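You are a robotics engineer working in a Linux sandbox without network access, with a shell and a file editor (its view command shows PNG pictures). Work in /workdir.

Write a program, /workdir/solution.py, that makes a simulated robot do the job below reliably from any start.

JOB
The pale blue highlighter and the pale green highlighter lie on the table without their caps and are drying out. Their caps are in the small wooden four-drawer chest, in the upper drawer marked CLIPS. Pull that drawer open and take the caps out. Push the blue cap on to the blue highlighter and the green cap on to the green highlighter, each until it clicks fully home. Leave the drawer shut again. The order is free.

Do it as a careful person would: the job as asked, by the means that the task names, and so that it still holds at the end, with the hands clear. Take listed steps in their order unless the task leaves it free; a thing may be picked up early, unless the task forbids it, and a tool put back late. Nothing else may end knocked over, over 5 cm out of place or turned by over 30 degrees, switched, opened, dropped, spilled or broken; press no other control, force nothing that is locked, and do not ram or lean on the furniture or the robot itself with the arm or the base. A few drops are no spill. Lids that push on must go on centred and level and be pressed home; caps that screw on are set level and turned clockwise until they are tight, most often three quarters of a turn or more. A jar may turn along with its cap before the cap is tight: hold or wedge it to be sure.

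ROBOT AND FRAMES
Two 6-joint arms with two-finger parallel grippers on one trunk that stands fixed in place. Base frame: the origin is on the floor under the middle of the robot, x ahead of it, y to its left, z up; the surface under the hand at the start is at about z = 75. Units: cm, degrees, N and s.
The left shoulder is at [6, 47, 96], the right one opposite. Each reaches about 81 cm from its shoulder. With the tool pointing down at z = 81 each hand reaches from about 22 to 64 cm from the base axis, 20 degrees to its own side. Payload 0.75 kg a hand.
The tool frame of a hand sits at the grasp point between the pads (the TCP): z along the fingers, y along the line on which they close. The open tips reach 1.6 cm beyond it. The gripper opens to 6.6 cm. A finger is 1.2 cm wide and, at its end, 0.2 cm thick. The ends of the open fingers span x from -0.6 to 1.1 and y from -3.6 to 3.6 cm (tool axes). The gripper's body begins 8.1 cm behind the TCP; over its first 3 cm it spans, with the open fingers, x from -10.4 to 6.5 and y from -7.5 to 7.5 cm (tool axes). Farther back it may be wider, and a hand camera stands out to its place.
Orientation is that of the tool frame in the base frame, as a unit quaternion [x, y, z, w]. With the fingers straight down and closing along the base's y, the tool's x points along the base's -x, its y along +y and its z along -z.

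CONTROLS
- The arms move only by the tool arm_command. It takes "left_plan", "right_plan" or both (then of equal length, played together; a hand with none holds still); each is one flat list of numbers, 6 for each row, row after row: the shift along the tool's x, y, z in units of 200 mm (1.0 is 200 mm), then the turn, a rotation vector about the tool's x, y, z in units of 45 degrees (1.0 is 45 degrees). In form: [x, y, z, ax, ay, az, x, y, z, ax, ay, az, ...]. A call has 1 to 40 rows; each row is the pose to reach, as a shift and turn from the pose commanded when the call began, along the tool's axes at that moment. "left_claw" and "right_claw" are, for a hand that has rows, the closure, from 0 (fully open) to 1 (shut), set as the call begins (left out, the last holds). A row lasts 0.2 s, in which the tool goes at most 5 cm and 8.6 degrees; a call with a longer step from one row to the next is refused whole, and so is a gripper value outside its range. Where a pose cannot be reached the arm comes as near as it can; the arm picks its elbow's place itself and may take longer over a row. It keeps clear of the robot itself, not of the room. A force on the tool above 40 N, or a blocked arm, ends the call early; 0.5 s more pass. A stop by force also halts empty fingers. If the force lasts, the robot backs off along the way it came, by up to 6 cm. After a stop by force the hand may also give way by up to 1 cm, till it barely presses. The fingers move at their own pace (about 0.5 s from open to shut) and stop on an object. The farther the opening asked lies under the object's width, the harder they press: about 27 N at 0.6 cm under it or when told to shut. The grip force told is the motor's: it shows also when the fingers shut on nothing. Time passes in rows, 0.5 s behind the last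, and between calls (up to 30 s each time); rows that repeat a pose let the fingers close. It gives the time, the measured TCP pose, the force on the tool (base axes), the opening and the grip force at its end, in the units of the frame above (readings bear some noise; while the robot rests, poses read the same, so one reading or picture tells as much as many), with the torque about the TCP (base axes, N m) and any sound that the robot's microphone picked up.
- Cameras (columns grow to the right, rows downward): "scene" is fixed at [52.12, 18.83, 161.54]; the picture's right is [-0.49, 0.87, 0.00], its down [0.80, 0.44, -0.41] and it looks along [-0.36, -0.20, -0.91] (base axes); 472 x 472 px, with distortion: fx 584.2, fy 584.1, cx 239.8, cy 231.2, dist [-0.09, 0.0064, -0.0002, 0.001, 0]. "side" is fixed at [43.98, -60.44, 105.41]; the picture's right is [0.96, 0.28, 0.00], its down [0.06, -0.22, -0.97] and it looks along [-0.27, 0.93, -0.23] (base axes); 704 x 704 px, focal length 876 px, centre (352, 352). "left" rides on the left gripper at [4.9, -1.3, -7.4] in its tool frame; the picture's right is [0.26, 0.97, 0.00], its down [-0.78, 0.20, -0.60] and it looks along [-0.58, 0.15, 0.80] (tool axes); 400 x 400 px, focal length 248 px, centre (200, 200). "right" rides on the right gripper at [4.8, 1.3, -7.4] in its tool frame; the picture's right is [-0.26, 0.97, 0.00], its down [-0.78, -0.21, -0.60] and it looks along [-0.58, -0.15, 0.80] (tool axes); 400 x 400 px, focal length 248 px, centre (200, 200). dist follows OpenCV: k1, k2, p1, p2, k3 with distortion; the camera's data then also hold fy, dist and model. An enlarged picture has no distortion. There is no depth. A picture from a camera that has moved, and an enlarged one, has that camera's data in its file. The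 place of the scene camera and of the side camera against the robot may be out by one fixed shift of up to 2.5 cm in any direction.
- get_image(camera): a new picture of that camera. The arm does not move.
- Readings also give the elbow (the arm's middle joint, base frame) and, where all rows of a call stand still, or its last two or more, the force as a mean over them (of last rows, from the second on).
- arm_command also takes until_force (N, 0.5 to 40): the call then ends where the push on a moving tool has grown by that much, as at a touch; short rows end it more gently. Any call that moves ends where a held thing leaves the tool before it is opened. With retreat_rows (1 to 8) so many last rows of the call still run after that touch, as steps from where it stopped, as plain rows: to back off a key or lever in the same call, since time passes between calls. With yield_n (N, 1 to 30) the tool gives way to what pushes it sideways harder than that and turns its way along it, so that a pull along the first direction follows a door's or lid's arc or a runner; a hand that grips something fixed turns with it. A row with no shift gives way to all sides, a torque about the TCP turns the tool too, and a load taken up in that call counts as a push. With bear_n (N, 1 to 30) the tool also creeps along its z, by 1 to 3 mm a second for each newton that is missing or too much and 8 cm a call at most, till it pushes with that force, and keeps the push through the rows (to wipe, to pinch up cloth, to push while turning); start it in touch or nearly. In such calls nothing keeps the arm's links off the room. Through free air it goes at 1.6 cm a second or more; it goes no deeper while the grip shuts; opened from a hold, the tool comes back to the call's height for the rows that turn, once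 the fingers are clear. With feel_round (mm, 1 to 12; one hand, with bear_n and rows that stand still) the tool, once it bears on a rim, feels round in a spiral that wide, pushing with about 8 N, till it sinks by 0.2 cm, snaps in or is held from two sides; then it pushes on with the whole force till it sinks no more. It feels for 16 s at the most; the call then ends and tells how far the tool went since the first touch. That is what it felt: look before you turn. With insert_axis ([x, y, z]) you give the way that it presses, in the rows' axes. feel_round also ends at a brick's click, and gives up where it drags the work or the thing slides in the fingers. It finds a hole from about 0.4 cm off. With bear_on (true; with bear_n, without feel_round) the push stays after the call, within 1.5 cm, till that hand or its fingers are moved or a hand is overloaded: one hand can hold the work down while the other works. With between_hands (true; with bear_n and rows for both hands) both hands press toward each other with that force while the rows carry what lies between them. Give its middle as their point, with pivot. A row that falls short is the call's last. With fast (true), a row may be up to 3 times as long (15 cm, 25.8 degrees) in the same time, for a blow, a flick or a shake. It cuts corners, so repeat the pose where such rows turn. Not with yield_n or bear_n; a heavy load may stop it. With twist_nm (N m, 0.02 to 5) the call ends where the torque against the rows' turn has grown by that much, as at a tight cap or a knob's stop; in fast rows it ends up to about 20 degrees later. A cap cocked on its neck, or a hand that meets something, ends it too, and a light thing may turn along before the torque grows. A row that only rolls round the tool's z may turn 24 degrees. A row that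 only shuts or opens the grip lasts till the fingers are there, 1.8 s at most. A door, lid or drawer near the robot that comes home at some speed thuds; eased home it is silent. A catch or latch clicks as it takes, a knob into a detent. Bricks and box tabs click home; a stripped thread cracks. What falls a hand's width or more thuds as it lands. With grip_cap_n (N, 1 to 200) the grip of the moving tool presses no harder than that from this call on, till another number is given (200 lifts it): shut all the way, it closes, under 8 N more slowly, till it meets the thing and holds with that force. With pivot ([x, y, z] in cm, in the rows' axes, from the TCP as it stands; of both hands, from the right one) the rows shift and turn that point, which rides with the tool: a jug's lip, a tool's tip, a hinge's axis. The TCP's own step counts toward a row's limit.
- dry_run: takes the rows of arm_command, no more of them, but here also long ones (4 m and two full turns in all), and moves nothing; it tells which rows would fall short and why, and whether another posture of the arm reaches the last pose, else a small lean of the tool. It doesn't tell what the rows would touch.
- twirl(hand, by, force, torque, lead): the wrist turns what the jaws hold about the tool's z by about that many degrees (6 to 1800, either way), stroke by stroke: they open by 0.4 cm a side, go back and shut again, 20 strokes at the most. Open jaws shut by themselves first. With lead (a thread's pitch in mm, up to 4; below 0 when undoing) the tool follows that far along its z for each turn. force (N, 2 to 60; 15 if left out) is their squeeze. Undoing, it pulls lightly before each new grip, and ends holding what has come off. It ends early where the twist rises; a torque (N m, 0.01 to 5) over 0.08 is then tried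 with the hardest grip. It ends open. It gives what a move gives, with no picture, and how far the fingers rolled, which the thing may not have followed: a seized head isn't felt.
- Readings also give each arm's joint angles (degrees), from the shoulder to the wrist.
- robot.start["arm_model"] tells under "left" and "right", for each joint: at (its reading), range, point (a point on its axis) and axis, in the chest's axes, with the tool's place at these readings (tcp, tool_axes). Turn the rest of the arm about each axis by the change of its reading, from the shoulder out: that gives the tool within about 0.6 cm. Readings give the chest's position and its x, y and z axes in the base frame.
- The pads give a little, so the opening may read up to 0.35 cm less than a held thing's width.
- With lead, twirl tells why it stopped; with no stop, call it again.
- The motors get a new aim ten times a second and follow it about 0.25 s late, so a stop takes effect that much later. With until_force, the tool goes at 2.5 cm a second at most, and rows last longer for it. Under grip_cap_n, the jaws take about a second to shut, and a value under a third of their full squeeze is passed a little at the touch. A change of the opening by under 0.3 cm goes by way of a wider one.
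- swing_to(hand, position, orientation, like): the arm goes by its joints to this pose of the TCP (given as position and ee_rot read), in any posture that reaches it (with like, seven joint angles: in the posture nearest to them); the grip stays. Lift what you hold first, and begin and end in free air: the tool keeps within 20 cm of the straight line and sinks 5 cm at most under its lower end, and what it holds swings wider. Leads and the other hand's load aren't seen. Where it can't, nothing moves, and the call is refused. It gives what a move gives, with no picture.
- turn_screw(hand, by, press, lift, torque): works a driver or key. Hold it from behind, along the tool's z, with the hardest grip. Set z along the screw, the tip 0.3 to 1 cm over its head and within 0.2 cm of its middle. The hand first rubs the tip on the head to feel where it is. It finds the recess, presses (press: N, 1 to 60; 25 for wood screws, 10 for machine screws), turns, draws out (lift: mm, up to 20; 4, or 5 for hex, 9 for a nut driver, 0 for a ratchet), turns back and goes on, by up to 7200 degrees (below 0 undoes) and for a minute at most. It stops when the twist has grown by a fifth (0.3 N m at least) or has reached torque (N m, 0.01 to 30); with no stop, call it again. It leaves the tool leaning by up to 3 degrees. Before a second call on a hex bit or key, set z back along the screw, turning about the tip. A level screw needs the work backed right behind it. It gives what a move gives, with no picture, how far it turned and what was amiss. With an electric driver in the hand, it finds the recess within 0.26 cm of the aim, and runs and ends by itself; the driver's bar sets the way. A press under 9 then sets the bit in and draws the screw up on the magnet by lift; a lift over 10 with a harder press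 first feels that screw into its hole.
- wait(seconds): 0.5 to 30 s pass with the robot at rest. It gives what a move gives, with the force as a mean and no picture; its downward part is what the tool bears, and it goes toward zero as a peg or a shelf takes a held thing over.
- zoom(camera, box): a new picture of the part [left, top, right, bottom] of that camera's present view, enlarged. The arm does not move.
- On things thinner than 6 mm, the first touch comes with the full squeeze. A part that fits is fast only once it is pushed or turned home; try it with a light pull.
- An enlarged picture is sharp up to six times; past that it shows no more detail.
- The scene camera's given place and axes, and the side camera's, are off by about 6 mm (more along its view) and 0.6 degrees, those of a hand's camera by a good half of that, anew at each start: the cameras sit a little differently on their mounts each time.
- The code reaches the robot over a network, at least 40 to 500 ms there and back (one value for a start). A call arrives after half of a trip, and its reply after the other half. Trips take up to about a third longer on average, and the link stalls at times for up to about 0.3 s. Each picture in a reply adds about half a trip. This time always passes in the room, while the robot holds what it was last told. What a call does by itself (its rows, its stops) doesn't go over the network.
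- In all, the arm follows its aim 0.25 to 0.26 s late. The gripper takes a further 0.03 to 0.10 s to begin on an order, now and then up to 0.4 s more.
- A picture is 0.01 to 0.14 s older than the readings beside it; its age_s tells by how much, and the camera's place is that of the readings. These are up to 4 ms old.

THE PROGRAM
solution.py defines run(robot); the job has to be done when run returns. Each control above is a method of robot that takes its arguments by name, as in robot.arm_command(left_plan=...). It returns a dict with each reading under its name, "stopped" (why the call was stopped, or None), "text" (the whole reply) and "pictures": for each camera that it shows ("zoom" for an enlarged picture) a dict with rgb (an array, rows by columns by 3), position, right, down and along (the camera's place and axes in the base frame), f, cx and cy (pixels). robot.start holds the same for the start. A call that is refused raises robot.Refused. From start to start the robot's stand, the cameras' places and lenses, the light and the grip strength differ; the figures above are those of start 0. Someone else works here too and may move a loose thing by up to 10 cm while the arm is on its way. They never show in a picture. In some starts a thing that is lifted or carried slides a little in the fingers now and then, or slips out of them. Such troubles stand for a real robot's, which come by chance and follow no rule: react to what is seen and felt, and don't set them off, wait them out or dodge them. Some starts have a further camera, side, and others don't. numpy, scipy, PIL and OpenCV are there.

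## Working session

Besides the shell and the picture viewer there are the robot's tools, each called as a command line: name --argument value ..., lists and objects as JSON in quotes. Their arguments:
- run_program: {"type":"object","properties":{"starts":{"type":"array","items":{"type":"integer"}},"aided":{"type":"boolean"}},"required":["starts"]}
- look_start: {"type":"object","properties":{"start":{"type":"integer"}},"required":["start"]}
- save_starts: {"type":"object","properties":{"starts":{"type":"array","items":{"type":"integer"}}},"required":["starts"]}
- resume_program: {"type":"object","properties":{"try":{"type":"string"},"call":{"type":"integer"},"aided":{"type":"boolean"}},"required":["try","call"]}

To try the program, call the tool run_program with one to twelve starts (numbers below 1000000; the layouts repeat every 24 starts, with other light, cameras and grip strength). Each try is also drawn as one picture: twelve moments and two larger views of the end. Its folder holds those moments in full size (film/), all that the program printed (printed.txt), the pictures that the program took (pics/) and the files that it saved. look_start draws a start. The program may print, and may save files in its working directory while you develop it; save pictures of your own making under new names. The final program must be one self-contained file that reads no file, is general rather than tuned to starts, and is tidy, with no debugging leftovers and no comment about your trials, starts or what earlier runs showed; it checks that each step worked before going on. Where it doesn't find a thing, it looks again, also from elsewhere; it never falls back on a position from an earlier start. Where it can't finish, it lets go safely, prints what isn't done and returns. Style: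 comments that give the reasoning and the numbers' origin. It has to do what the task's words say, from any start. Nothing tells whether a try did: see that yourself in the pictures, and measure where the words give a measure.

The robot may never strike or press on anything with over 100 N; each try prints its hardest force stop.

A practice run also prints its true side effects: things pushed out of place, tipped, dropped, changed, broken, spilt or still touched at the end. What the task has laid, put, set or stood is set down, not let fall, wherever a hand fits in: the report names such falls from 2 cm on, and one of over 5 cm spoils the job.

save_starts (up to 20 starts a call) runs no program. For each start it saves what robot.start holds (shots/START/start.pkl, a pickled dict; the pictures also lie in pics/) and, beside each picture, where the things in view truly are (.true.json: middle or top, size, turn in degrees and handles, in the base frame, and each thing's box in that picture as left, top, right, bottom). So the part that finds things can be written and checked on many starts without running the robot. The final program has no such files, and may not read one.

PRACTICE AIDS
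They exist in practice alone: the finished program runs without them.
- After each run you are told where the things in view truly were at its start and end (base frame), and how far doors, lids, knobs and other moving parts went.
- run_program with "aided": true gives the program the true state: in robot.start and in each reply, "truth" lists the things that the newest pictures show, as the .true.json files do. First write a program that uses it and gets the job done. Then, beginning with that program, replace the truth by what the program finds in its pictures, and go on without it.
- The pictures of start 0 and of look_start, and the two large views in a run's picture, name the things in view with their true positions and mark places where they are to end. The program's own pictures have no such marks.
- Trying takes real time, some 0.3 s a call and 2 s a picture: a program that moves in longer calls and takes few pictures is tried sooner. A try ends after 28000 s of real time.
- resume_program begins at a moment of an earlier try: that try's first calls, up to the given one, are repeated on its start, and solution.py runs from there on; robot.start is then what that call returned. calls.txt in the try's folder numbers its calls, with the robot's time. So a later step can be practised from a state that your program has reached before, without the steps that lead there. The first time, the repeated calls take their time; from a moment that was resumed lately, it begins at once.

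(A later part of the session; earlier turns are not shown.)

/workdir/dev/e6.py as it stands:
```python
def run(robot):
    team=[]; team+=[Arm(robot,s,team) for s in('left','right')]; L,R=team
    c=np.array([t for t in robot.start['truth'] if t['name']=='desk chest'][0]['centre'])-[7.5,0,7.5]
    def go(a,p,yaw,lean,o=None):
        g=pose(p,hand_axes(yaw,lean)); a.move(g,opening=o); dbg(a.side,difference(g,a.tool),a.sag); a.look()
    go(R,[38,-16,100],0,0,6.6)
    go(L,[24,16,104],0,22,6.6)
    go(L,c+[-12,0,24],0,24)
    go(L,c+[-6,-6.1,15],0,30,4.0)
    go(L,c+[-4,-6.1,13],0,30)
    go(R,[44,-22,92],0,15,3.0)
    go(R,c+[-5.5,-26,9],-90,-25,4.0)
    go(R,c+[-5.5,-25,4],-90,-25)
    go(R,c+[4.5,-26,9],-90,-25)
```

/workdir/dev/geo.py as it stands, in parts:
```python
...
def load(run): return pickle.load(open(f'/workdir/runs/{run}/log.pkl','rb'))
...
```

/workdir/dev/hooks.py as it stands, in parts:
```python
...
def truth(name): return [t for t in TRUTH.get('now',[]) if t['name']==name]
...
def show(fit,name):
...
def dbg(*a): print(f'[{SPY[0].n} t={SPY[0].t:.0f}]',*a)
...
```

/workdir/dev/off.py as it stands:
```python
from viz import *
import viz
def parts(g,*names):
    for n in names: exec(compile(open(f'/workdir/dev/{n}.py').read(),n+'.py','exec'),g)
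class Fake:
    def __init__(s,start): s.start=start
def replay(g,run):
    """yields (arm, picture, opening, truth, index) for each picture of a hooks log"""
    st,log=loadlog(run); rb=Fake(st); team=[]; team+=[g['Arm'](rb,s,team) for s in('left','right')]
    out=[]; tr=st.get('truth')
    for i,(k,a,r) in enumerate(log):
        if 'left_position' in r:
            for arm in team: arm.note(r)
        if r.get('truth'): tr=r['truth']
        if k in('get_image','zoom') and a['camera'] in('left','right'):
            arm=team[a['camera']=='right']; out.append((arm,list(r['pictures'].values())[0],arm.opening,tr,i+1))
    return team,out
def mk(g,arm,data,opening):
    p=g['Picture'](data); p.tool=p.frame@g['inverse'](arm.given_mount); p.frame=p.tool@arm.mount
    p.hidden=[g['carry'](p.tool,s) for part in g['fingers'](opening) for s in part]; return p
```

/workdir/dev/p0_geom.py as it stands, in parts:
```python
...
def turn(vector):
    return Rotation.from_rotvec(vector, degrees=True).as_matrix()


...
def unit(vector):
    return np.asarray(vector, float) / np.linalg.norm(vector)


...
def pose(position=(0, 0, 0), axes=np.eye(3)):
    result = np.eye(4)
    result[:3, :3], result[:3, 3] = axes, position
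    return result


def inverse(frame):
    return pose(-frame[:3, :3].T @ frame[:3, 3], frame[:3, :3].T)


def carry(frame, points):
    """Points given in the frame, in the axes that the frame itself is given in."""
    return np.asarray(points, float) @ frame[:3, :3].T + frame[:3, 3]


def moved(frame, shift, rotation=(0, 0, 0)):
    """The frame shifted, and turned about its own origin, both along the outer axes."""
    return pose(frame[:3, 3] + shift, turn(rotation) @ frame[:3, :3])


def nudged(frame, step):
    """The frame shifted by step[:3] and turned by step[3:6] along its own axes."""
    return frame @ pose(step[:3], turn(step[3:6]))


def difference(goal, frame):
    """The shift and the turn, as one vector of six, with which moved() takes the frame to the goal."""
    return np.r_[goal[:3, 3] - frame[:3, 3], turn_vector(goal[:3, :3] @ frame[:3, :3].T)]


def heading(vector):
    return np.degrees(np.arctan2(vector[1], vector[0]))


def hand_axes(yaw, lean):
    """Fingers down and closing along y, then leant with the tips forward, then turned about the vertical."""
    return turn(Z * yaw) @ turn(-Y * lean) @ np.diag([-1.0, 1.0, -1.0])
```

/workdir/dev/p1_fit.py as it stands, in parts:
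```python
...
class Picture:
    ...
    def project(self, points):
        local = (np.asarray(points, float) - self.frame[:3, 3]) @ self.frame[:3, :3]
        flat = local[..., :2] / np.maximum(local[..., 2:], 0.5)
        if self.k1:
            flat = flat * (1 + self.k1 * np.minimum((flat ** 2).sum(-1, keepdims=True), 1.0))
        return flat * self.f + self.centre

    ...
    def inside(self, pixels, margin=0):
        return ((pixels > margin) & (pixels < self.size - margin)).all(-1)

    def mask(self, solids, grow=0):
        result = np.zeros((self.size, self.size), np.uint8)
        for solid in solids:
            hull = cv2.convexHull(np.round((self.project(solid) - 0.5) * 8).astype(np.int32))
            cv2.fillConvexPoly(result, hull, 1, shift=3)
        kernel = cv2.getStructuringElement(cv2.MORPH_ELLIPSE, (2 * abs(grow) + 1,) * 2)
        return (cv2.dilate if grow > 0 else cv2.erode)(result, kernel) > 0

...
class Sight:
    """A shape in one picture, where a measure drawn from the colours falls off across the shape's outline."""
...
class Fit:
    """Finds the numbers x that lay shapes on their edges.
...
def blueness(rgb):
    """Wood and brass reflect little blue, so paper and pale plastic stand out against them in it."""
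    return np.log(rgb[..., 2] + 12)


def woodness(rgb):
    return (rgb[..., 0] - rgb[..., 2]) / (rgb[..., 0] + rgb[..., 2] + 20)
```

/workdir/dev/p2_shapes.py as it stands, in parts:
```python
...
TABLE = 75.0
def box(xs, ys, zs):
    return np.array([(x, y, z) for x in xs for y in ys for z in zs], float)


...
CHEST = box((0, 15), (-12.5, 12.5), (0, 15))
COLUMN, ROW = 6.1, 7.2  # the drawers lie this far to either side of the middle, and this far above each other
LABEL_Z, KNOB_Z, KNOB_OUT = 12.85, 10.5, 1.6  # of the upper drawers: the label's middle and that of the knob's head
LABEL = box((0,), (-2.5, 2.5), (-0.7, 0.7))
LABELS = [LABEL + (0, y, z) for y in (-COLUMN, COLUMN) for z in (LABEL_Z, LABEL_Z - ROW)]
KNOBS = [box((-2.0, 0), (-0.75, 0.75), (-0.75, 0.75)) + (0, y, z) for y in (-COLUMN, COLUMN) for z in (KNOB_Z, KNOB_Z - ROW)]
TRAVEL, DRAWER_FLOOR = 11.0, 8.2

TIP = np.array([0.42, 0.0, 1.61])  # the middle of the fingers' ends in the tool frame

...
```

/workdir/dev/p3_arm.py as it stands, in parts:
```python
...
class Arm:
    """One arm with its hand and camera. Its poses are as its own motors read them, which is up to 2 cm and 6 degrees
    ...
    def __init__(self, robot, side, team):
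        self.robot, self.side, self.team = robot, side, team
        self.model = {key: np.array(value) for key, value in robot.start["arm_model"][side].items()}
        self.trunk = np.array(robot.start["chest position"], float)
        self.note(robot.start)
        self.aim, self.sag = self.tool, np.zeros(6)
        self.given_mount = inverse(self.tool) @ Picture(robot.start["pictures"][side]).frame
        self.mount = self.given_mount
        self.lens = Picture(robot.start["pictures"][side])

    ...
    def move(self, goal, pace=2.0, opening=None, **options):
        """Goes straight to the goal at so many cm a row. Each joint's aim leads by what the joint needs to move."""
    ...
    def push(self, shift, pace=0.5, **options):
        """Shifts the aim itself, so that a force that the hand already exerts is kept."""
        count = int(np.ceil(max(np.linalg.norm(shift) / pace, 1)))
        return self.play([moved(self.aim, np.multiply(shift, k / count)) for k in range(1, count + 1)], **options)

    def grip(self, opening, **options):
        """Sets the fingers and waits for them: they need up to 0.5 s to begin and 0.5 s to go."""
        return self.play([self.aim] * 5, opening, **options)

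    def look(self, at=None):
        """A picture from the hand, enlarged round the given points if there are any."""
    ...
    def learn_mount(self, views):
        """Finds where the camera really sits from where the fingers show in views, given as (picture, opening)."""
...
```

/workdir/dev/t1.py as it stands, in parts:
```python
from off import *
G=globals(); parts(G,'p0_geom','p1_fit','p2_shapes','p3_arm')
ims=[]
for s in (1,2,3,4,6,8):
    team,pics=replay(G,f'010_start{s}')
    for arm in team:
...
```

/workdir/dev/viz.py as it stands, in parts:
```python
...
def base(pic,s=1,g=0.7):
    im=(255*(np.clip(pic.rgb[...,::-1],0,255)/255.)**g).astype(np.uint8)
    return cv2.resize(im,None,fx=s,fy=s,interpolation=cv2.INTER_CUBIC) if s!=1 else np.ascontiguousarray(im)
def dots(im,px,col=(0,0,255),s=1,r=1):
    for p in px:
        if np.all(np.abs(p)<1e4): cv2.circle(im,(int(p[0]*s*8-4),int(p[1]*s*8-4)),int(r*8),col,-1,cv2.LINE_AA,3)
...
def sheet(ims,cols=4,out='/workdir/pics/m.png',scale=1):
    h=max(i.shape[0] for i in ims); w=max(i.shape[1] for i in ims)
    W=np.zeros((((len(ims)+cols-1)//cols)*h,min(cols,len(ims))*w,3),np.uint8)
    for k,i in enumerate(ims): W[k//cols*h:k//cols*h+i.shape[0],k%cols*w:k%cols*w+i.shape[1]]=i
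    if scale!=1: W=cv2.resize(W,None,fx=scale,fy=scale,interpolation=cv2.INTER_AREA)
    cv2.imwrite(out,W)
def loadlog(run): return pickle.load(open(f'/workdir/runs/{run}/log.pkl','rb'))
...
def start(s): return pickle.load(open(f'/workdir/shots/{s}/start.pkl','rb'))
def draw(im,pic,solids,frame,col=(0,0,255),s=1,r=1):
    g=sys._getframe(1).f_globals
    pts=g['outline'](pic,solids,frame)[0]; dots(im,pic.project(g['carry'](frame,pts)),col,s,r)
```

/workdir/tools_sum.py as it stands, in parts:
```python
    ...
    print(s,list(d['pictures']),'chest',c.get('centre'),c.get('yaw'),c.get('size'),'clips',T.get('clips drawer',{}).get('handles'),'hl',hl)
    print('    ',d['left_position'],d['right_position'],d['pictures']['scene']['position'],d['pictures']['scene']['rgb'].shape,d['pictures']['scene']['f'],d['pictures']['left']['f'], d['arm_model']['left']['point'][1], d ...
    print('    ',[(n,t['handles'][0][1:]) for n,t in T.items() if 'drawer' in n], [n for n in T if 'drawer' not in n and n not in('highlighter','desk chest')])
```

View /workdir/pics/m.png

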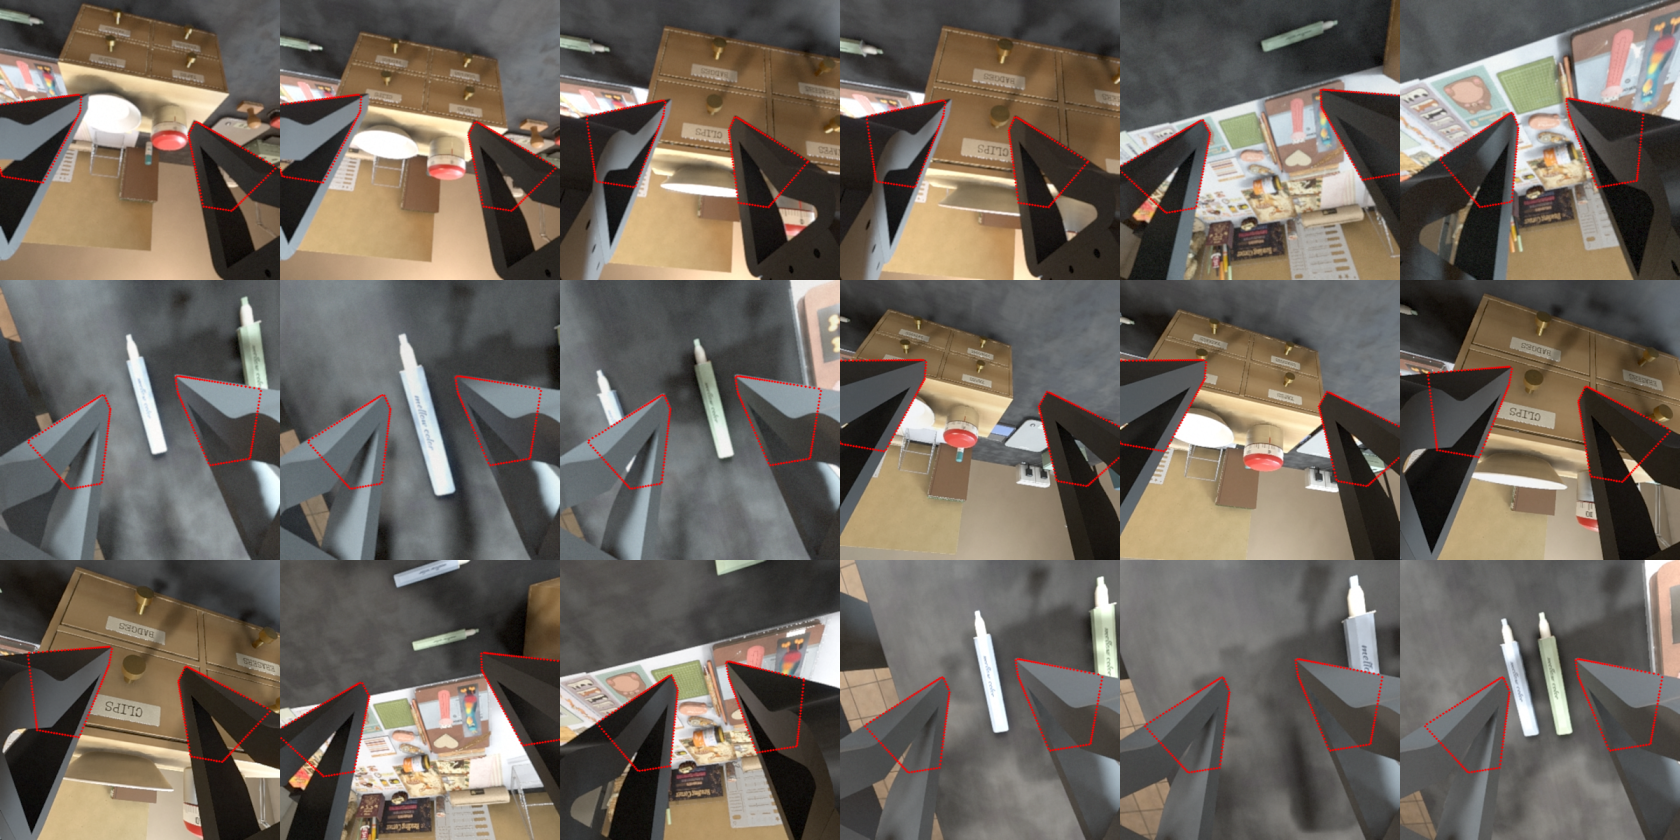

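```bash
cd /workdir; cat > dev/p4_find.py <<'EOF'


# ---------------------------------------------------------------- finding the chest

def spot_chest(picture):
    """The chest's frame, roughly, where the picture best matches a wooden front with four paper labels; or None."""
    wood = [(0, y, z) for y in (-11.5, -10, -2, 0, 2, 10, 11.5) for z in np.arange(1, 14.1, 1.45)]
    wood += [(0, side * COLUMN + y, LABEL_Z - row + z) for side in (-1, 1) for row in (0, ROW)
             for y in (-2, 2) for z in (-4.5, -1.7, 1.5)]
    paper = [label.mean(0) + (0, y, 0) for label in LABELS for y in np.linspace(-2, 2, 7)]
    beside = [(0, y, z) for y in (-13.7, 13.7) for z in range(0, 13, 2)] + [(-1, y, -0.7) for y in range(-12, 13, 2)]
    points = np.vstack([wood, paper, beside])
    pattern = np.repeat([1.0, 0.3, 0.0], [len(wood), len(paper), len(beside)])
    image = woodness(cv2.GaussianBlur(picture.rgb, (0, 0), 2.5))
    hidden = picture.mask(picture.hidden, 4)
    places = picture.frame[:3, 3] * (1, 1, 0) + box(np.arange(6, 40, 1.0), np.arange(-22, 22, 0.8), TABLE + np.arange(-4, 4.1))
    best, found = 0.62, None
    for yaw in (-20, -10, 0, 10, 20):
        pixels = picture.project(places[:, None] + points @ turn(Z * yaw).T)
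        column, row = np.clip(pixels, 0, picture.size - 1).astype(int).transpose(2, 0, 1)
        score = correlation(image[row, column], pattern, picture.inside(pixels) & ~hidden[row, column])
        if score.max() > best:
            best, found = score.max(), pose(places[score.argmax()], turn(Z * yaw))
    spot_chest.best = best
    return found


def correlation(values, pattern, seen):
    """Of each row of values with the pattern, over the part seen, and marked down where that part is small."""
    count = seen.sum(-1, keepdims=True) + 1e-6
    a, b = ((v - (v * seen).sum(-1, keepdims=True) / count) * seen for v in (values, pattern))
    return (a * b).sum(-1) / np.sqrt((a * a).sum(-1) * (b * b).sum(-1) + 1e-6) * seen.mean(-1) ** 0.4


def fit_chest(picture, guess):
    """The chest's frame from the edges of its labels and its outline, all drawers being shut."""
    sights = [Sight(picture, [label], blueness, 0.04) for label in LABELS] + [Sight(picture, [CHEST], woodness, 0.012)]
    middle = pose((0, 0, 8))
    return Fit(sights, lambda x: [nudged(guess @ middle, x) @ inverse(middle)] * 5, [2, 2, 2, 5, 5, 5], (16, 12, 8, 5, 3, 3))
EOF
cat > dev/t2.py <<'EOF'
from off import *
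G=globals(); parts(G,'p0_geom','p1_fit','p2_shapes','p3_arm','p4_find')
ims=[]
for s in (1,2,3,4,6,8):
    team,pics=replay(G,f'010_start{s}')
    arm=team[0]
    mine=[(mk(G,a,d,o),o) for a,d,o,t,i in pics if a is arm]; arm.learn_mount(mine)
    last=None
    for k,(a,d,o,tr,i) in enumerate([q for q in pics if q[0] is arm]):
        p=mk(G,a,d,o); t=time.time()
        c=np.array([x for x in loadlog(f'010_start{s}')[0]['truth'] if x['name']=='desk chest'][0]['centre'])-[7.5,0,7.5]
        g=spot_chest(p) if k<2 else last
        im=base(p)
        if g is not None:
            f=fit_chest(p,g); last=f.frames[0]
            print(s,k,'%.2f %.2fs'%(spot_chest.best,time.time()-t),difference(g,pose(c)),difference(last,pose(c)),f.share,f.seen,f.doubt)
            draw(im,p,[CHEST],g,(255,0,255),r=.5)
            for l in LABELS+[CHEST]: draw(im,p,[l],last,(0,255,0),r=.7)
            dots(im,p.project(carry(last,[(-KNOB_OUT,y,z) for y in(-COLUMN,COLUMN) for z in (KNOB_Z,KNOB_Z-ROW)])),r=2)
        else: print(s,k,None)
        ims.append(im)
sheet(ims,6,scale=.7)
EOF
cd dev; python3 t2.py
```

```text
1 0 0.86 1.30s [-1.3   2.45 -2.    0.    0.    0.  ] [-2.12  1.25 -1.67 -1.32  4.64  3.54] [0.9  0.62 0.7  0.83 0.63] [ 30  26  27  24 155] [0.05 0.05 0.09 0.42 0.28 0.3 ]
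1 1 0.89 1.02s [-0.56  1.43 -2.    0.    0.   10.  ] [-1.5   1.9  -1.9  -1.48  4.49  4.2 ] [0.9  0.89 0.86 0.8  0.68] [ 31  27  29  25 149] [0.06 0.05 0.07 0.38 0.32 0.35]
1 2 0.89 0.03s [-1.5   1.9  -1.9  -1.48  4.49  4.2 ] [-1.14  1.88 -0.94 -0.73  1.02  5.94] [1.   0.49 0.74 0.45 0.83] [ 37  41  23  29 130] [0.05 0.03 0.04 0.25 0.19 0.28]
1 3 0.89 0.03s [-1.14  1.88 -0.94 -0.73  1.02  5.94] [-0.67  1.69 -1.2  -1.29  2.84  5.78] [0.85 0.76 1.   0.81 0.7 ] [ 41  46   8  21 132] [0.05 0.03 0.05 0.25 0.26 0.25]
2 0 0.93 1.20s [1.03 0.66 0.   0.   0.   0.  ] [ 0.22  0.67  1.04  1.87 -1.53 -0.57] [0.89 0.86 1.   0.89 0.67] [ 19  21  22  19 116] [0.12 0.1  0.11 0.63 0.46 0.67]
2 1 0.93 1.20s [0.62 0.34 0.   0.   0.   0.  ] [ 0.25  0.68  0.54  1.82 -1.08 -0.91] [0.93 1.   1.   1.   0.73] [ 15  28  29  25 142] [0.06 0.07 0.06 0.44 0.29 0.4 ]
2 2 0.93 0.04s [ 0.25  0.68  0.54  1.82 -1.08 -0.91] [ 0.25  0.44  0.78  2.62 -3.3  -0.51] [1.   0.6  0.   0.39 0.78] [ 45  42   0  36 138] [0.05 0.04 0.05 0.31 0.17 0.27]
2 3 0.93 0.04s [ 0.25  0.44  0.78  2.62 -3.3  -0.51] [ 0.51  0.33  0.32  1.41 -1.31 -1.56] [1.   0.96 0.   0.97 0.7 ] [ 54  48   0  35 145] [0.06 0.03 0.05 0.26 0.31 0.24]
3 0 0.94 1.13s [ 0.78 -0.86  0.    0.    0.    0.  ] [ 0.05 -0.87  0.64 -0.62 -1.37 -0.89] [1.   1.   1.   1.   0.86] [  6  25  26  22 137] [0.06 0.06 0.09 0.46 0.33 0.39]
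3 1 0.93 1.33s [ 0.23 -0.84  0.    0.    0.    0.  ] [-0.03 -0.9   0.42 -0.95 -1.22 -1.18] [1.   1.   1.   1.   0.68] [ 10  30  30  26 149] [0.05 0.05 0.07 0.39 0.3  0.33]
3 2 0.93 0.04s [-0.03 -0.9   0.42 -0.95 -1.22 -1.18] [-0.4  -0.61  0.55  0.55 -3.31 -0.35] [1.   0.59 0.   0.63 0.77] [ 45  46   0  38 148] [0.04 0.03 0.04 0.26 0.16 0.21]
3 3 0.93 0.04s [-0.4  -0.61  0.55  0.55 -3.31 -0.35] [-0.13 -0.69  0.05 -0.7  -1.47 -1.28] [1.   0.83 0.   0.91 0.68] [ 55  52   0  34 157] [0.05 0.02 0.05 0.24 0.25 0.19]
4 0 0.90 1.19s [ 1.95 -0.25  0.    0.    0.    0.  ] [ 1.56 -0.04  0.51  2.22 -2.76 -1.88] [0.83 0.78 1.   0.85 0.73] [ 18  23  23  20 127] [0.09 0.08 0.1  0.61 0.39 0.55]
4 1 0.89 1.09s [ 2.55 -0.72 -1.    0.    0.    0.  ] [ 1.39 -0.17  0.14  1.4  -2.13 -2.74] [0.83 1.   1.   1.   0.6 ] [ 12  28  28  24 139] [0.07 0.06 0.08 0.42 0.39 0.38]
4 2 0.89 0.04s [ 1.39 -0.17  0.14  1.4  -2.13 -2.74] [ 1.14 -0.43  0.12  0.89 -3.36 -3.7 ] [0.86 0.69 0.   0.52 0.75] [ 42  42   0  33 162] [0.04 0.04 0.04 0.3  0.21 0.22]
4 3 0.89 0.04s [ 1.14 -0.43  0.12  0.89 -3.36 -3.7 ] [ 0.33  0.11  1.03  1.24 -5.63 -3.38] [0.6  0.78 0.   0.55 0.9 ] [ 58  50   0  38 156] [0.03 0.04 0.04 0.32 0.12 0.27]
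6 0 0.97 1.25s [-0.75  0.78  0.    0.    0.    0.  ] [-1.1   0.27 -0.18 -0.38  1.34  1.58] [1.   0.89 1.   0.92 0.75] [ 32  27  28  24 156] [0.04 0.04 0.06 0.38 0.23 0.26]
6 1 0.96 1.15s [-0.22  1.09 -1.    0.    0.    0.  ] [-0.89  0.55 -0.23 -0.14  0.96  2.01] [1.   1.   1.   1.   0.77] [ 20  29  30  26 151] [0.05 0.05 0.06 0.36 0.27 0.32]
6 2 0.96 0.04s [-0.89  0.55 -0.23 -0.14  0.96  2.01] [-1.    0.71  0.22  0.03 -2.89  2.71] [0.86 0.36 1.   0.38 0.82] [ 56  44   4  34 136] [0.04 0.03 0.04 0.28 0.16 0.27]
6 3 0.96 0.05s [-1.    0.71  0.22  0.03 -2.89  2.71] [-1.33  0.89  0.91 -0.93 -4.45  2.16] [0.61 0.33 0.   0.5  0.86] [ 57  54   0  12 148] [0.03 0.05 0.04 0.38 0.12 0.3 ]
8 0 0.94 1.37s [ 0.08 -1.43 -1.    0.    0.    0.  ] [-0.87 -1.7   0.49 -2.76 -0.26  0.84] [1.   0.96 1.   1.   0.81] [ 29  25  26  23 140] [0.06 0.05 0.08 0.43 0.29 0.37]
8 1 0.91 1.26s [-0.42 -0.81  0.    0.    0.    0.  ] [-0.91 -1.6   0.1  -3.07  0.04  0.7 ] [1.   1.   1.   1.   0.66] [ 10  29  30  26 152] [0.05 0.05 0.07 0.38 0.31 0.32]
8 2 0.91 0.05s [-0.91 -1.6   0.1  -3.07  0.04  0.7 ] [-1.24 -1.21 -0.12 -3.03 -2.04  0.78] [0.86 0.5  0.68 0.35 0.84] [ 43  44  22  37 149] [0.04 0.05 0.03 0.31 0.16 0.31]
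8 3 0.91 0.04s [-1.24 -1.21 -0.12 -3.03 -2.04  0.78] [-1.01 -1.23 -0.43 -3.16 -0.06  0.67] [0.96 0.9  1.   0.74 0.72] [ 54  52   6  35 155] [0.05 0.02 0.04 0.2  0.26 0.18]
```

View /workdir/pics/m.png

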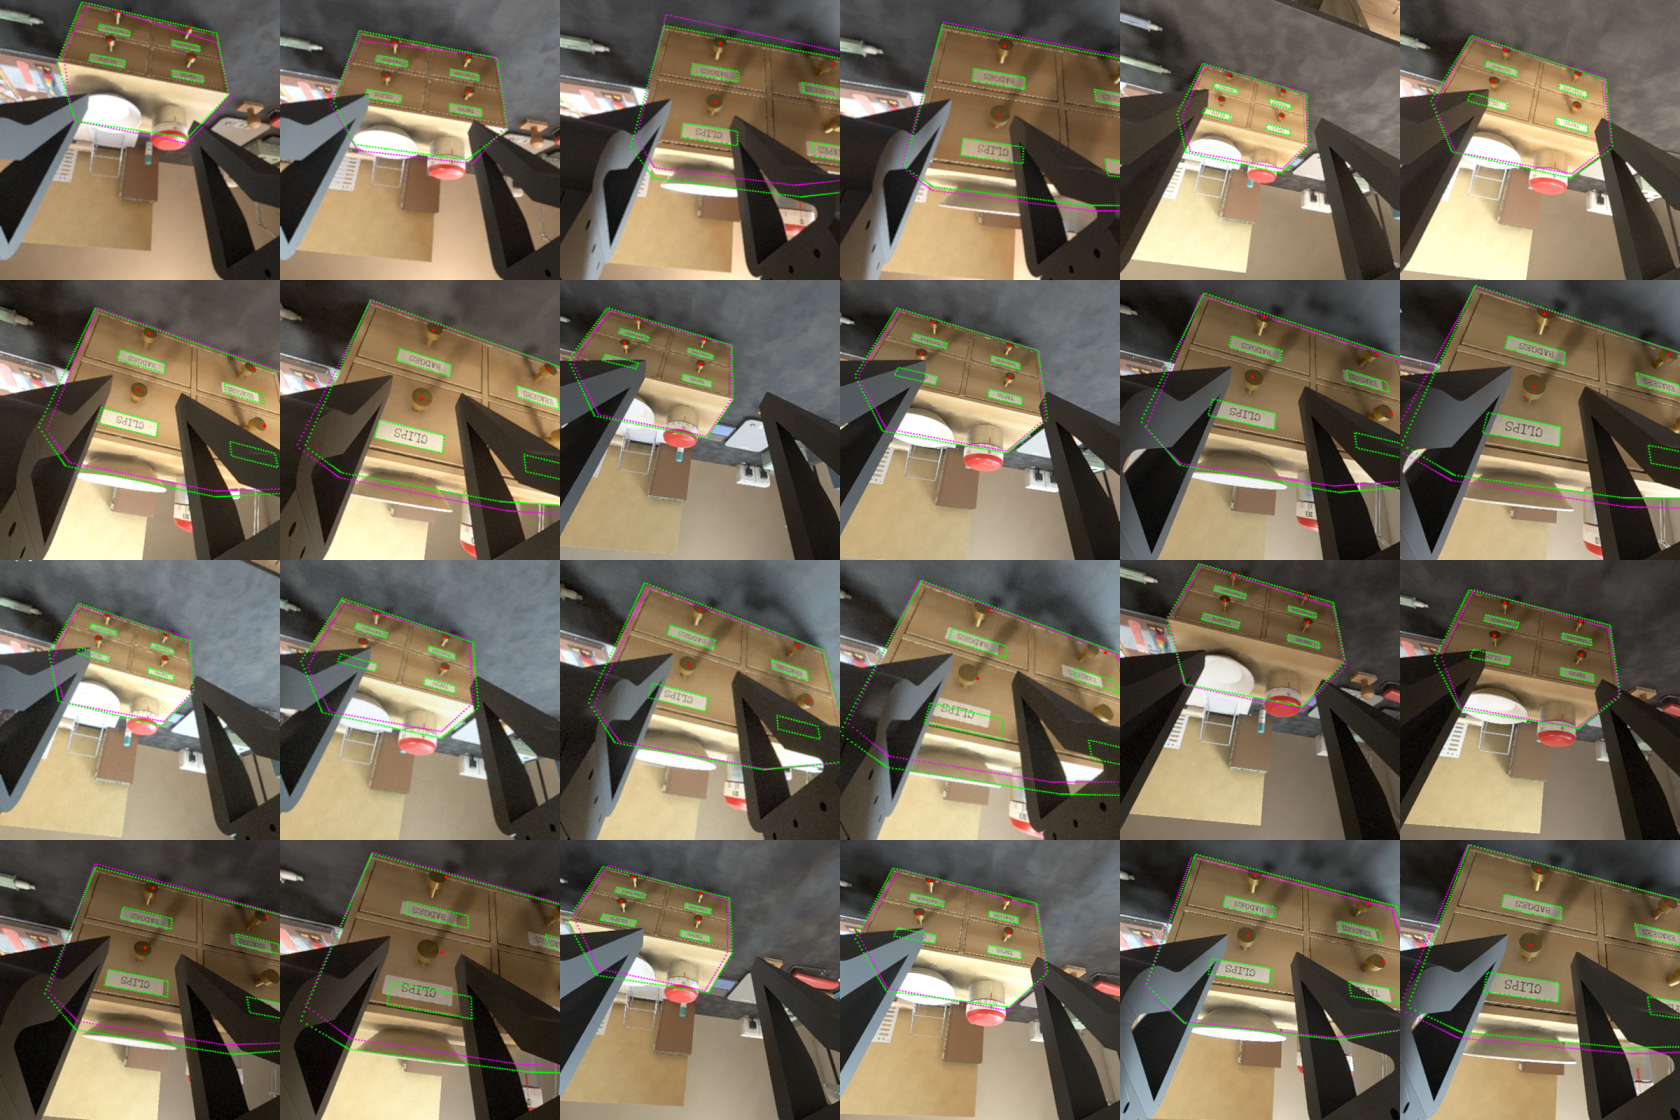

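```bash
cd /workdir; python3 - <<'EOF'
import re
s=open('dev/p4_find.py').read()
i=s.index('def fit_chest')
s=s[:i]+'''def paper(rgb):
    """Paper against wood, with the lettering (strokes of under 9 px) filled in."""
    return cv2.morphologyEx(blueness(rgb), cv2.MORPH_CLOSE, np.ones((9, 9), np.uint8))


def fit_chest(picture, guess):
    """The chest's frame from the edges of its labels and its outline, all drawers being shut."""
    below_top = copy.copy(picture)
    below_top.hidden = picture.hidden + [carry(guess, box((0, 17), (-14, 14), (15, 20)))]
    sights = [Sight(picture, [label], paper, 0.03) for label in LABELS] + [Sight(below_top, [CHEST], woodness, 0.012)]
    middle = pose((0, 0, 8))
    return Fit(sights, lambda x: [nudged(guess @ middle, x) @ inverse(middle)] * 5, [2, 2, 2, 5, 5, 5], (24, 16, 12, 8, 5, 3, 3))
'''
open('dev/p4_find.py','w').write(s)
EOF
cat > dev/t3.py <<'EOF'
from off import *
G=globals(); parts(G,'p0_geom','p1_fit','p2_shapes','p3_arm','p4_find')
ims=[]; views=[]
for s in (1,2,3,4,6,8):
    team,pics=replay(G,f'010_start{s}')
    arm=team[0]
    mine=[(mk(G,a,d,o),o) for a,d,o,t,i in pics if a is arm]; arm.learn_mount(mine)
    c=np.array([x for x in loadlog(f'010_start{s}')[0]['truth'] if x['name']=='desk chest'][0]['centre'])-[7.5,0,7.5]
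    for k,(a,d,o,tr,i) in enumerate([q for q in pics if q[0] is arm]):
        p=mk(G,a,d,o)
        g=spot_chest(p) if k<1 else last
        f=fit_chest(p,g); last=f.frames[0]; views.append((p,last))
        # free shape numbers
        S=[Sight(p,[LABEL],paper,.03) for _ in range(4)]
        q=copy.copy(p); q.hidden=p.hidden+[carry(last,box((0,17),(-14,14),(15,20)))]
        S.append(Sight(q,[CHEST],woodness,.012))
        def place(x):
            F=nudged(last,x[:6])
            return [F@pose((x[6],sd*(COLUMN+x[7]),LABEL_Z+x[8]-r*(ROW+x[9]))) for sd in(-1,1) for r in(0,1)]+[F]
        f2=Fit(S,place,[1,1,1,3,3,3,.2,.2,.2,.2],(4,3,3))
        print(s,k,difference(last,pose(c)),f.share,f2.x[6:],f2.doubt[6:])
        if k>=2:
            im=base(p)
            for l in LABELS+[CHEST]: draw(im,p,[l],last,(0,255,0),r=.7)
            dots(im,p.project(carry(last,[(-KNOB_OUT,y,z) for y in(-COLUMN,COLUMN) for z in (KNOB_Z,KNOB_Z-ROW)])),r=2)
            ims.append(im[:260])
sheet(ims,4)
EOF
cd dev; python3 t3.py
```

```text
1 0 [-2.05  1.24 -1.81 -1.27  4.07  3.63] [0.77 0.54 0.63 0.58 0.97] [-0.02 -0.02  0.02 -0.09] [0.14 0.07 0.17 0.14]
1 1 [-1.5   1.91 -1.87 -1.28  4.21  4.14] [0.94 0.93 1.   0.88 0.96] [-0.07  0.    0.02 -0.1 ] [0.15 0.08 0.16 0.11]
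1 2 [-0.88  1.79 -1.32 -1.05  3.05  5.69] [1.   0.9  1.   0.97 0.96] [-0.11 -0.05 -0.06 -0.11] [0.15 0.05 0.17 0.09]
1 3 [-0.65  1.68 -1.24 -1.28  2.66  5.77] [1.   0.78 1.   0.81 0.96] [-0.08 -0.04 -0.   -0.08] [0.15 0.05 0.15 0.07]
2 0 [ 0.36  0.68  0.88  1.58 -1.82 -0.83] [1.   0.9  1.   0.84 0.97] [-0.   -0.11 -0.02 -0.09] [0.16 0.09 0.18 0.13]
2 1 [ 0.29  0.67  0.46  1.62 -1.2  -1.05] [1.   0.96 1.   1.   0.95] [-0.05 -0.09 -0.07 -0.11] [0.15 0.06 0.16 0.12]
2 2 [ 0.52  0.37  0.4   1.56 -1.64 -1.37] [1.   1.   0.   1.   0.93] [-0.1  -0.07 -0.11 -0.14] [0.14 0.06 0.14 0.08]
2 3 [ 0.52  0.34  0.31  1.46 -1.42 -1.55] [1.   0.98 0.   0.97 0.95] [-0.12 -0.06 -0.07 -0.11] [0.15 0.06 0.15 0.07]
3 0 [ 0.14 -0.93  0.49 -0.87 -1.57 -1.  ] [1.   0.96 0.73 0.86 0.98] [ 0.02 -0.03 -0.   -0.08] [0.14 0.08 0.17 0.13]
3 1 [-0.   -0.91  0.37 -1.09 -1.31 -1.24] [1.   0.97 1.   0.96 0.99] [-0.05 -0.04  0.01 -0.07] [0.15 0.07 0.17 0.12]
3 2 [-0.12 -0.74  0.14 -0.68 -1.66 -1.27] [1.   0.96 0.   0.94 0.98] [-0.09 -0.07 -0.04 -0.11] [0.14 0.06 0.16 0.08]
3 3 [-0.13 -0.69  0.05 -0.68 -1.47 -1.28] [1.   1.   0.   0.97 0.92] [-0.12 -0.06 -0.02 -0.1 ] [0.13 0.06 0.15 0.07]
4 0 [ 1.74 -0.13  0.22  1.17 -2.68 -2.33] [0.65 0.83 0.61 0.65 0.91] [ 0.02 -0.03  0.03 -0.09] [0.16 0.09 0.18 0.14]
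4 1 [ 1.44 -0.18  0.07  1.37 -2.46 -2.74] [0.83 0.86 1.   0.83 0.93] [-0.03 -0.04  0.04 -0.06] [0.15 0.07 0.17 0.12]
4 2 [ 1.24 -0.38 -0.04  1.39 -2.25 -3.22] [1.   1.   0.   0.91 0.87] [-0.13 -0.04  0.06 -0.08] [0.11 0.06 0.14 0.07]
4 3 [ 1.12 -0.33 -0.06  1.72 -2.52 -3.09] [0.98 0.98 0.   0.95 0.96] [-0.07 -0.07  0.03 -0.06] [0.14 0.06 0.16 0.07]
6 0 [-1.06  0.26 -0.26 -0.43  1.1   1.64] [1.   0.85 1.   0.92 0.97] [-0.02 -0.05  0.   -0.1 ] [0.13 0.07 0.17 0.13]
6 1 [-0.86  0.53 -0.29 -0.42  1.03  1.88] [1.   1.   1.   1.   0.98] [-0.07 -0.05 -0.05 -0.1 ] [0.14 0.06 0.16 0.11]
6 2 [-0.6   0.5  -0.33 -0.65  0.49  2.23] [1.   0.98 1.   0.97 0.95] [-0.09 -0.04  0.   -0.09] [0.15 0.06 0.16 0.07]
6 3 [-0.53  0.42 -0.27 -0.65  0.53  2.28] [1.   1.   0.   1.   0.96] [-0.11 -0.04  0.03 -0.08] [0.14 0.06 0.14 0.07]
8 0 [-0.79 -1.75  0.35 -2.96 -0.48  0.79] [0.93 0.92 0.77 0.91 1.  ] [-0.03 -0.06 -0.02 -0.08] [0.14 0.07 0.17 0.13]
8 1 [-0.88 -1.61  0.07 -3.14 -0.13  0.68] [1.   0.97 1.   0.96 0.96] [-0.07 -0.06 -0.04 -0.09] [0.15 0.07 0.16 0.11]
8 2 [-1.04 -1.34 -0.42 -3.14 -0.33  0.6 ] [1.   0.98 1.   0.89 0.95] [-0.12 -0.06  0.01 -0.12] [0.12 0.05 0.11 0.07]
8 3 [-1.02 -1.23 -0.43 -3.15 -0.06  0.67] [0.98 0.98 1.   0.91 0.93] [-0.11 -0.06 -0.02 -0.1 ] [0.14 0.05 0.14 0.07]
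```

View /workdir/pics/m.png

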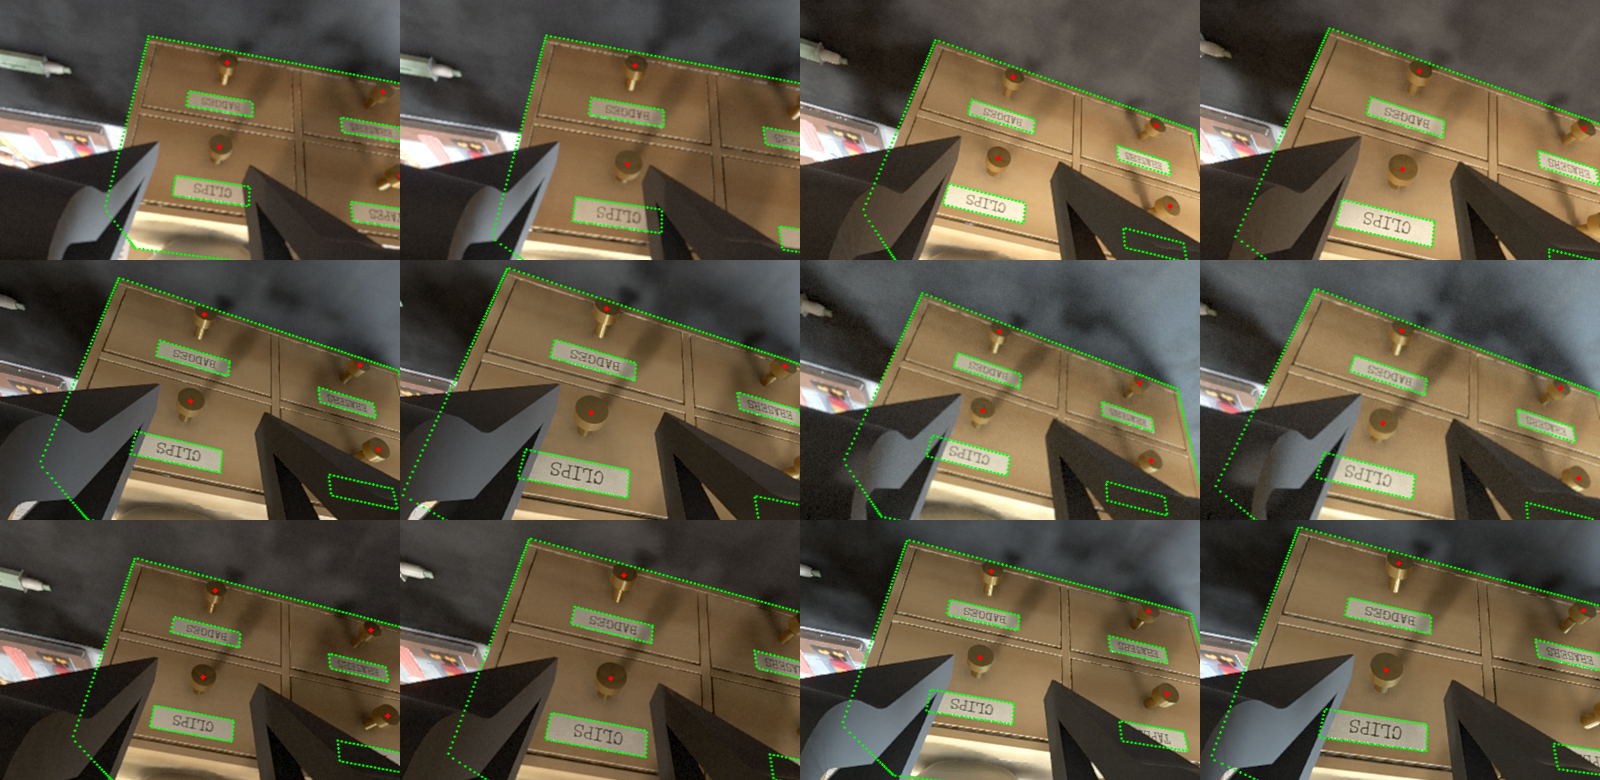

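```bash
cd /workdir; python3 - <<'EOF'
import pickle,numpy as np
np.set_printoptions(precision=1,suppress=True)
P=np.array([[*(s:=pickle.load(open(f'shots/{k}/start.pkl','rb')))['left_position'],*s['right_position'],*s['chest position']] for k in range(24)])
print(P.min(0),P.max(0))
s=open('dev/p4_find.py').read()
i=s.index('def fit_chest')
s=s[:i]+'''def fit_chest(picture, chest, column, out):
    """The chest's frame, and how far its upper drawer in that column stands out, from labels and outlines."""
    drawer = chest @ pose((-out, column, 0))
    behind = copy.copy(picture)
    behind.hidden = picture.hidden + [carry(chest, box((0, 17), (-14, 14), (15, 20)))]
    if out > 1:
        behind.hidden.append(carry(drawer, box((0, out), (-6.3, 6.3), (7.2, 15))))
    own = LABEL + (0, column, LABEL_Z)
    sights = [Sight(picture, [own], paper, 0.03), Sight(behind, [CHEST], woodness, 0.012)]
    sights += [Sight(behind, [label], paper, 0.03) for label in LABELS if not np.allclose(label, own)]
    if out > 1:
        sights.append(Sight(picture, [solid + (0, column, 0) for solid in (FRONT, TRAY)], woodness, 0.012))
    knob = pose((-out, column, KNOB_Z))

    def place(x):
        frame = nudged(chest @ knob, x) @ inverse(knob)
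        return ([frame] + [frame @ pose((x[6], 0, 0))] * 4 + [frame])[:len(sights)]

    fit = Fit(sights, place, [2, 2, 2, 5, 5, 5, 1], (24, 16, 12, 8, 5, 3, 3))
    return fit, fit.frames[1], out + fit.x[6]
'''
open('dev/p4_find.py','w').write(s)
s=open('dev/p2_shapes.py').read()
s=s.replace("TRAVEL, DRAWER_FLOOR = 11.0, 8.2\n","TRAVEL, DRAWER_FLOOR = 11.0, 8.2\nFRONT, TRAY = box((0, 0.6), (-5.7, 5.7), (7.85, 14.35)), box((0.6, 12), (-5.6, 5.6), (7.85, 13.3))\n")
open('dev/p2_shapes.py','w').write(s)
EOF
cat > dev/e7.py <<'EOF'


def grip_pose(point, axes):
    return pose(point - axes @ TIP, axes)

def run(robot):
    team=[]; team+=[Arm(robot,s,team) for s in('left','right')]; L,R=team
    R.move(pose((38,-20,100),hand_axes(0,10)),3.0)
    views=[(R.look(),R.opening)]; R.grip(3.0); views.append((R.look(),R.opening)); dbg(R.learn_mount(views))
    L.move(pose((24,16,105),hand_axes(0,24)),3.0)
    views=[(L.look(),L.opening)]; L.grip(3.0); views.append((L.look(),L.opening)); dbg(L.learn_mount(views))
    L.grip(6.6)
    p=L.look(); chest=spot_chest(p); col=-COLUMN; out=0
    f,chest,out=fit_chest(p,chest,col,out); show(f,'far')
    yaw=heading(chest[:3,0])
    L.move(pose(carry(chest,(-12.6,-1,26.5))*(1,1,0)+(0,0,101.5),hand_axes(yaw,30)),3.0)
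    f,chest,out=fit_chest(L.look(),chest,col,out); show(f,'front'); dbg(difference(chest,pose()),out,f.share)
    for c in(-COLUMN,COLUMN): L.look(carry(chest,LABEL*1.4+(0,c,LABEL_Z)))
    for back in (8,2.5,0):
        g=chest@grip_pose((-out-1.25,col,KNOB_Z-0.6),hand_axes(0,30))@pose((0,0,-back))
        (L.move if back>3 else L.settle)(g,opening=4.5); dbg(back,difference(g,L.tool),L.sag)
        f,chest,out=fit_chest(L.look(),chest,col,out); show(f,'near'); dbg(difference(chest,pose()),out,f.share)
    dbg('tip in chest',carry(inverse(chest)@L.tool,TIP)-(-1.25,col,KNOB_Z-.6))
    L.grip(0); dbg(L.opening)
    way=-unit(chest[:3,0]*(1,1,0)); p0=L.tool
    L.move(moved(L.tool,way*10.9),0.6); dbg('pulled',difference(L.tool,p0),L.force)
    d=(L.tool[:3,3]-p0[:3,3])@way
    L.push(way*(10.9-d),0.3); L.grip(0);  dbg('pulled',difference(L.tool,p0),L.force)
    out+=(L.tool[:3,3]-p0[:3,3])@way
    L.grip(4.5); L.move(L.tool@pose((0,0,-6)))
    f,chest,out=fit_chest(L.look(),chest,col,out); show(f,'open'); dbg(difference(chest,pose()),out,f.share,truth('clips drawer')[0]['now'],truth('desk chest'))
    L.move(pose(carry(chest,(-10,col-2,25)),hand_axes(yaw,0)),opening=6.6)
    p=L.look(); f,chest,out=fit_chest(p,chest,col,out); show(f,'above'); dbg(difference(chest,pose()),out,f.share)
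    dbg([t['centre'] for t in truth('highlighter cap')],truth('clips drawer')[0]['centre'])
    ax=chest[:3,:3]@turn(-Y*13)@hand_axes(-90,19)
    for y,h,o in ((col+1,21,6.6),(col-1,18,4.0),(col,15.5,3.0),(col-4.2,15.5,3.0)):
        g=grip_pose(carry(chest,(7.5-out-.23*(h-10),y,h)),ax); L.move(g,opening=o); dbg(difference(g,L.tool),L.joints)
        L.look(); 
        if h<20: L.look(carry(chest,box((5-out,10-out),(col-6,col+2),(8,12))))
        if h==15.5 and 'side' in robot.start['pictures']: robot.get_image(camera='side')
EOF
cat > dev/mk.sh <<'EOF'
#!/bin/bash
cd /workdir/dev; cat p0_geom.py p1_fit.py p2_shapes.py p3_arm.py p4_find.py "$@" hooks.py > ../solution.py; python3 -m py_compile ../solution.py && wc -l ../solution.py
EOF
chmod +x dev/mk.sh; dev/mk.sh e7.py
```

```text
[ 30.6   9.6  96.   26.7 -26.4  96.   -0.   -0.   96. ] [ 44.4  36.2 108.   44.1  -5.  107.4   0.    0.   96. ]
607 ../solution.py
```

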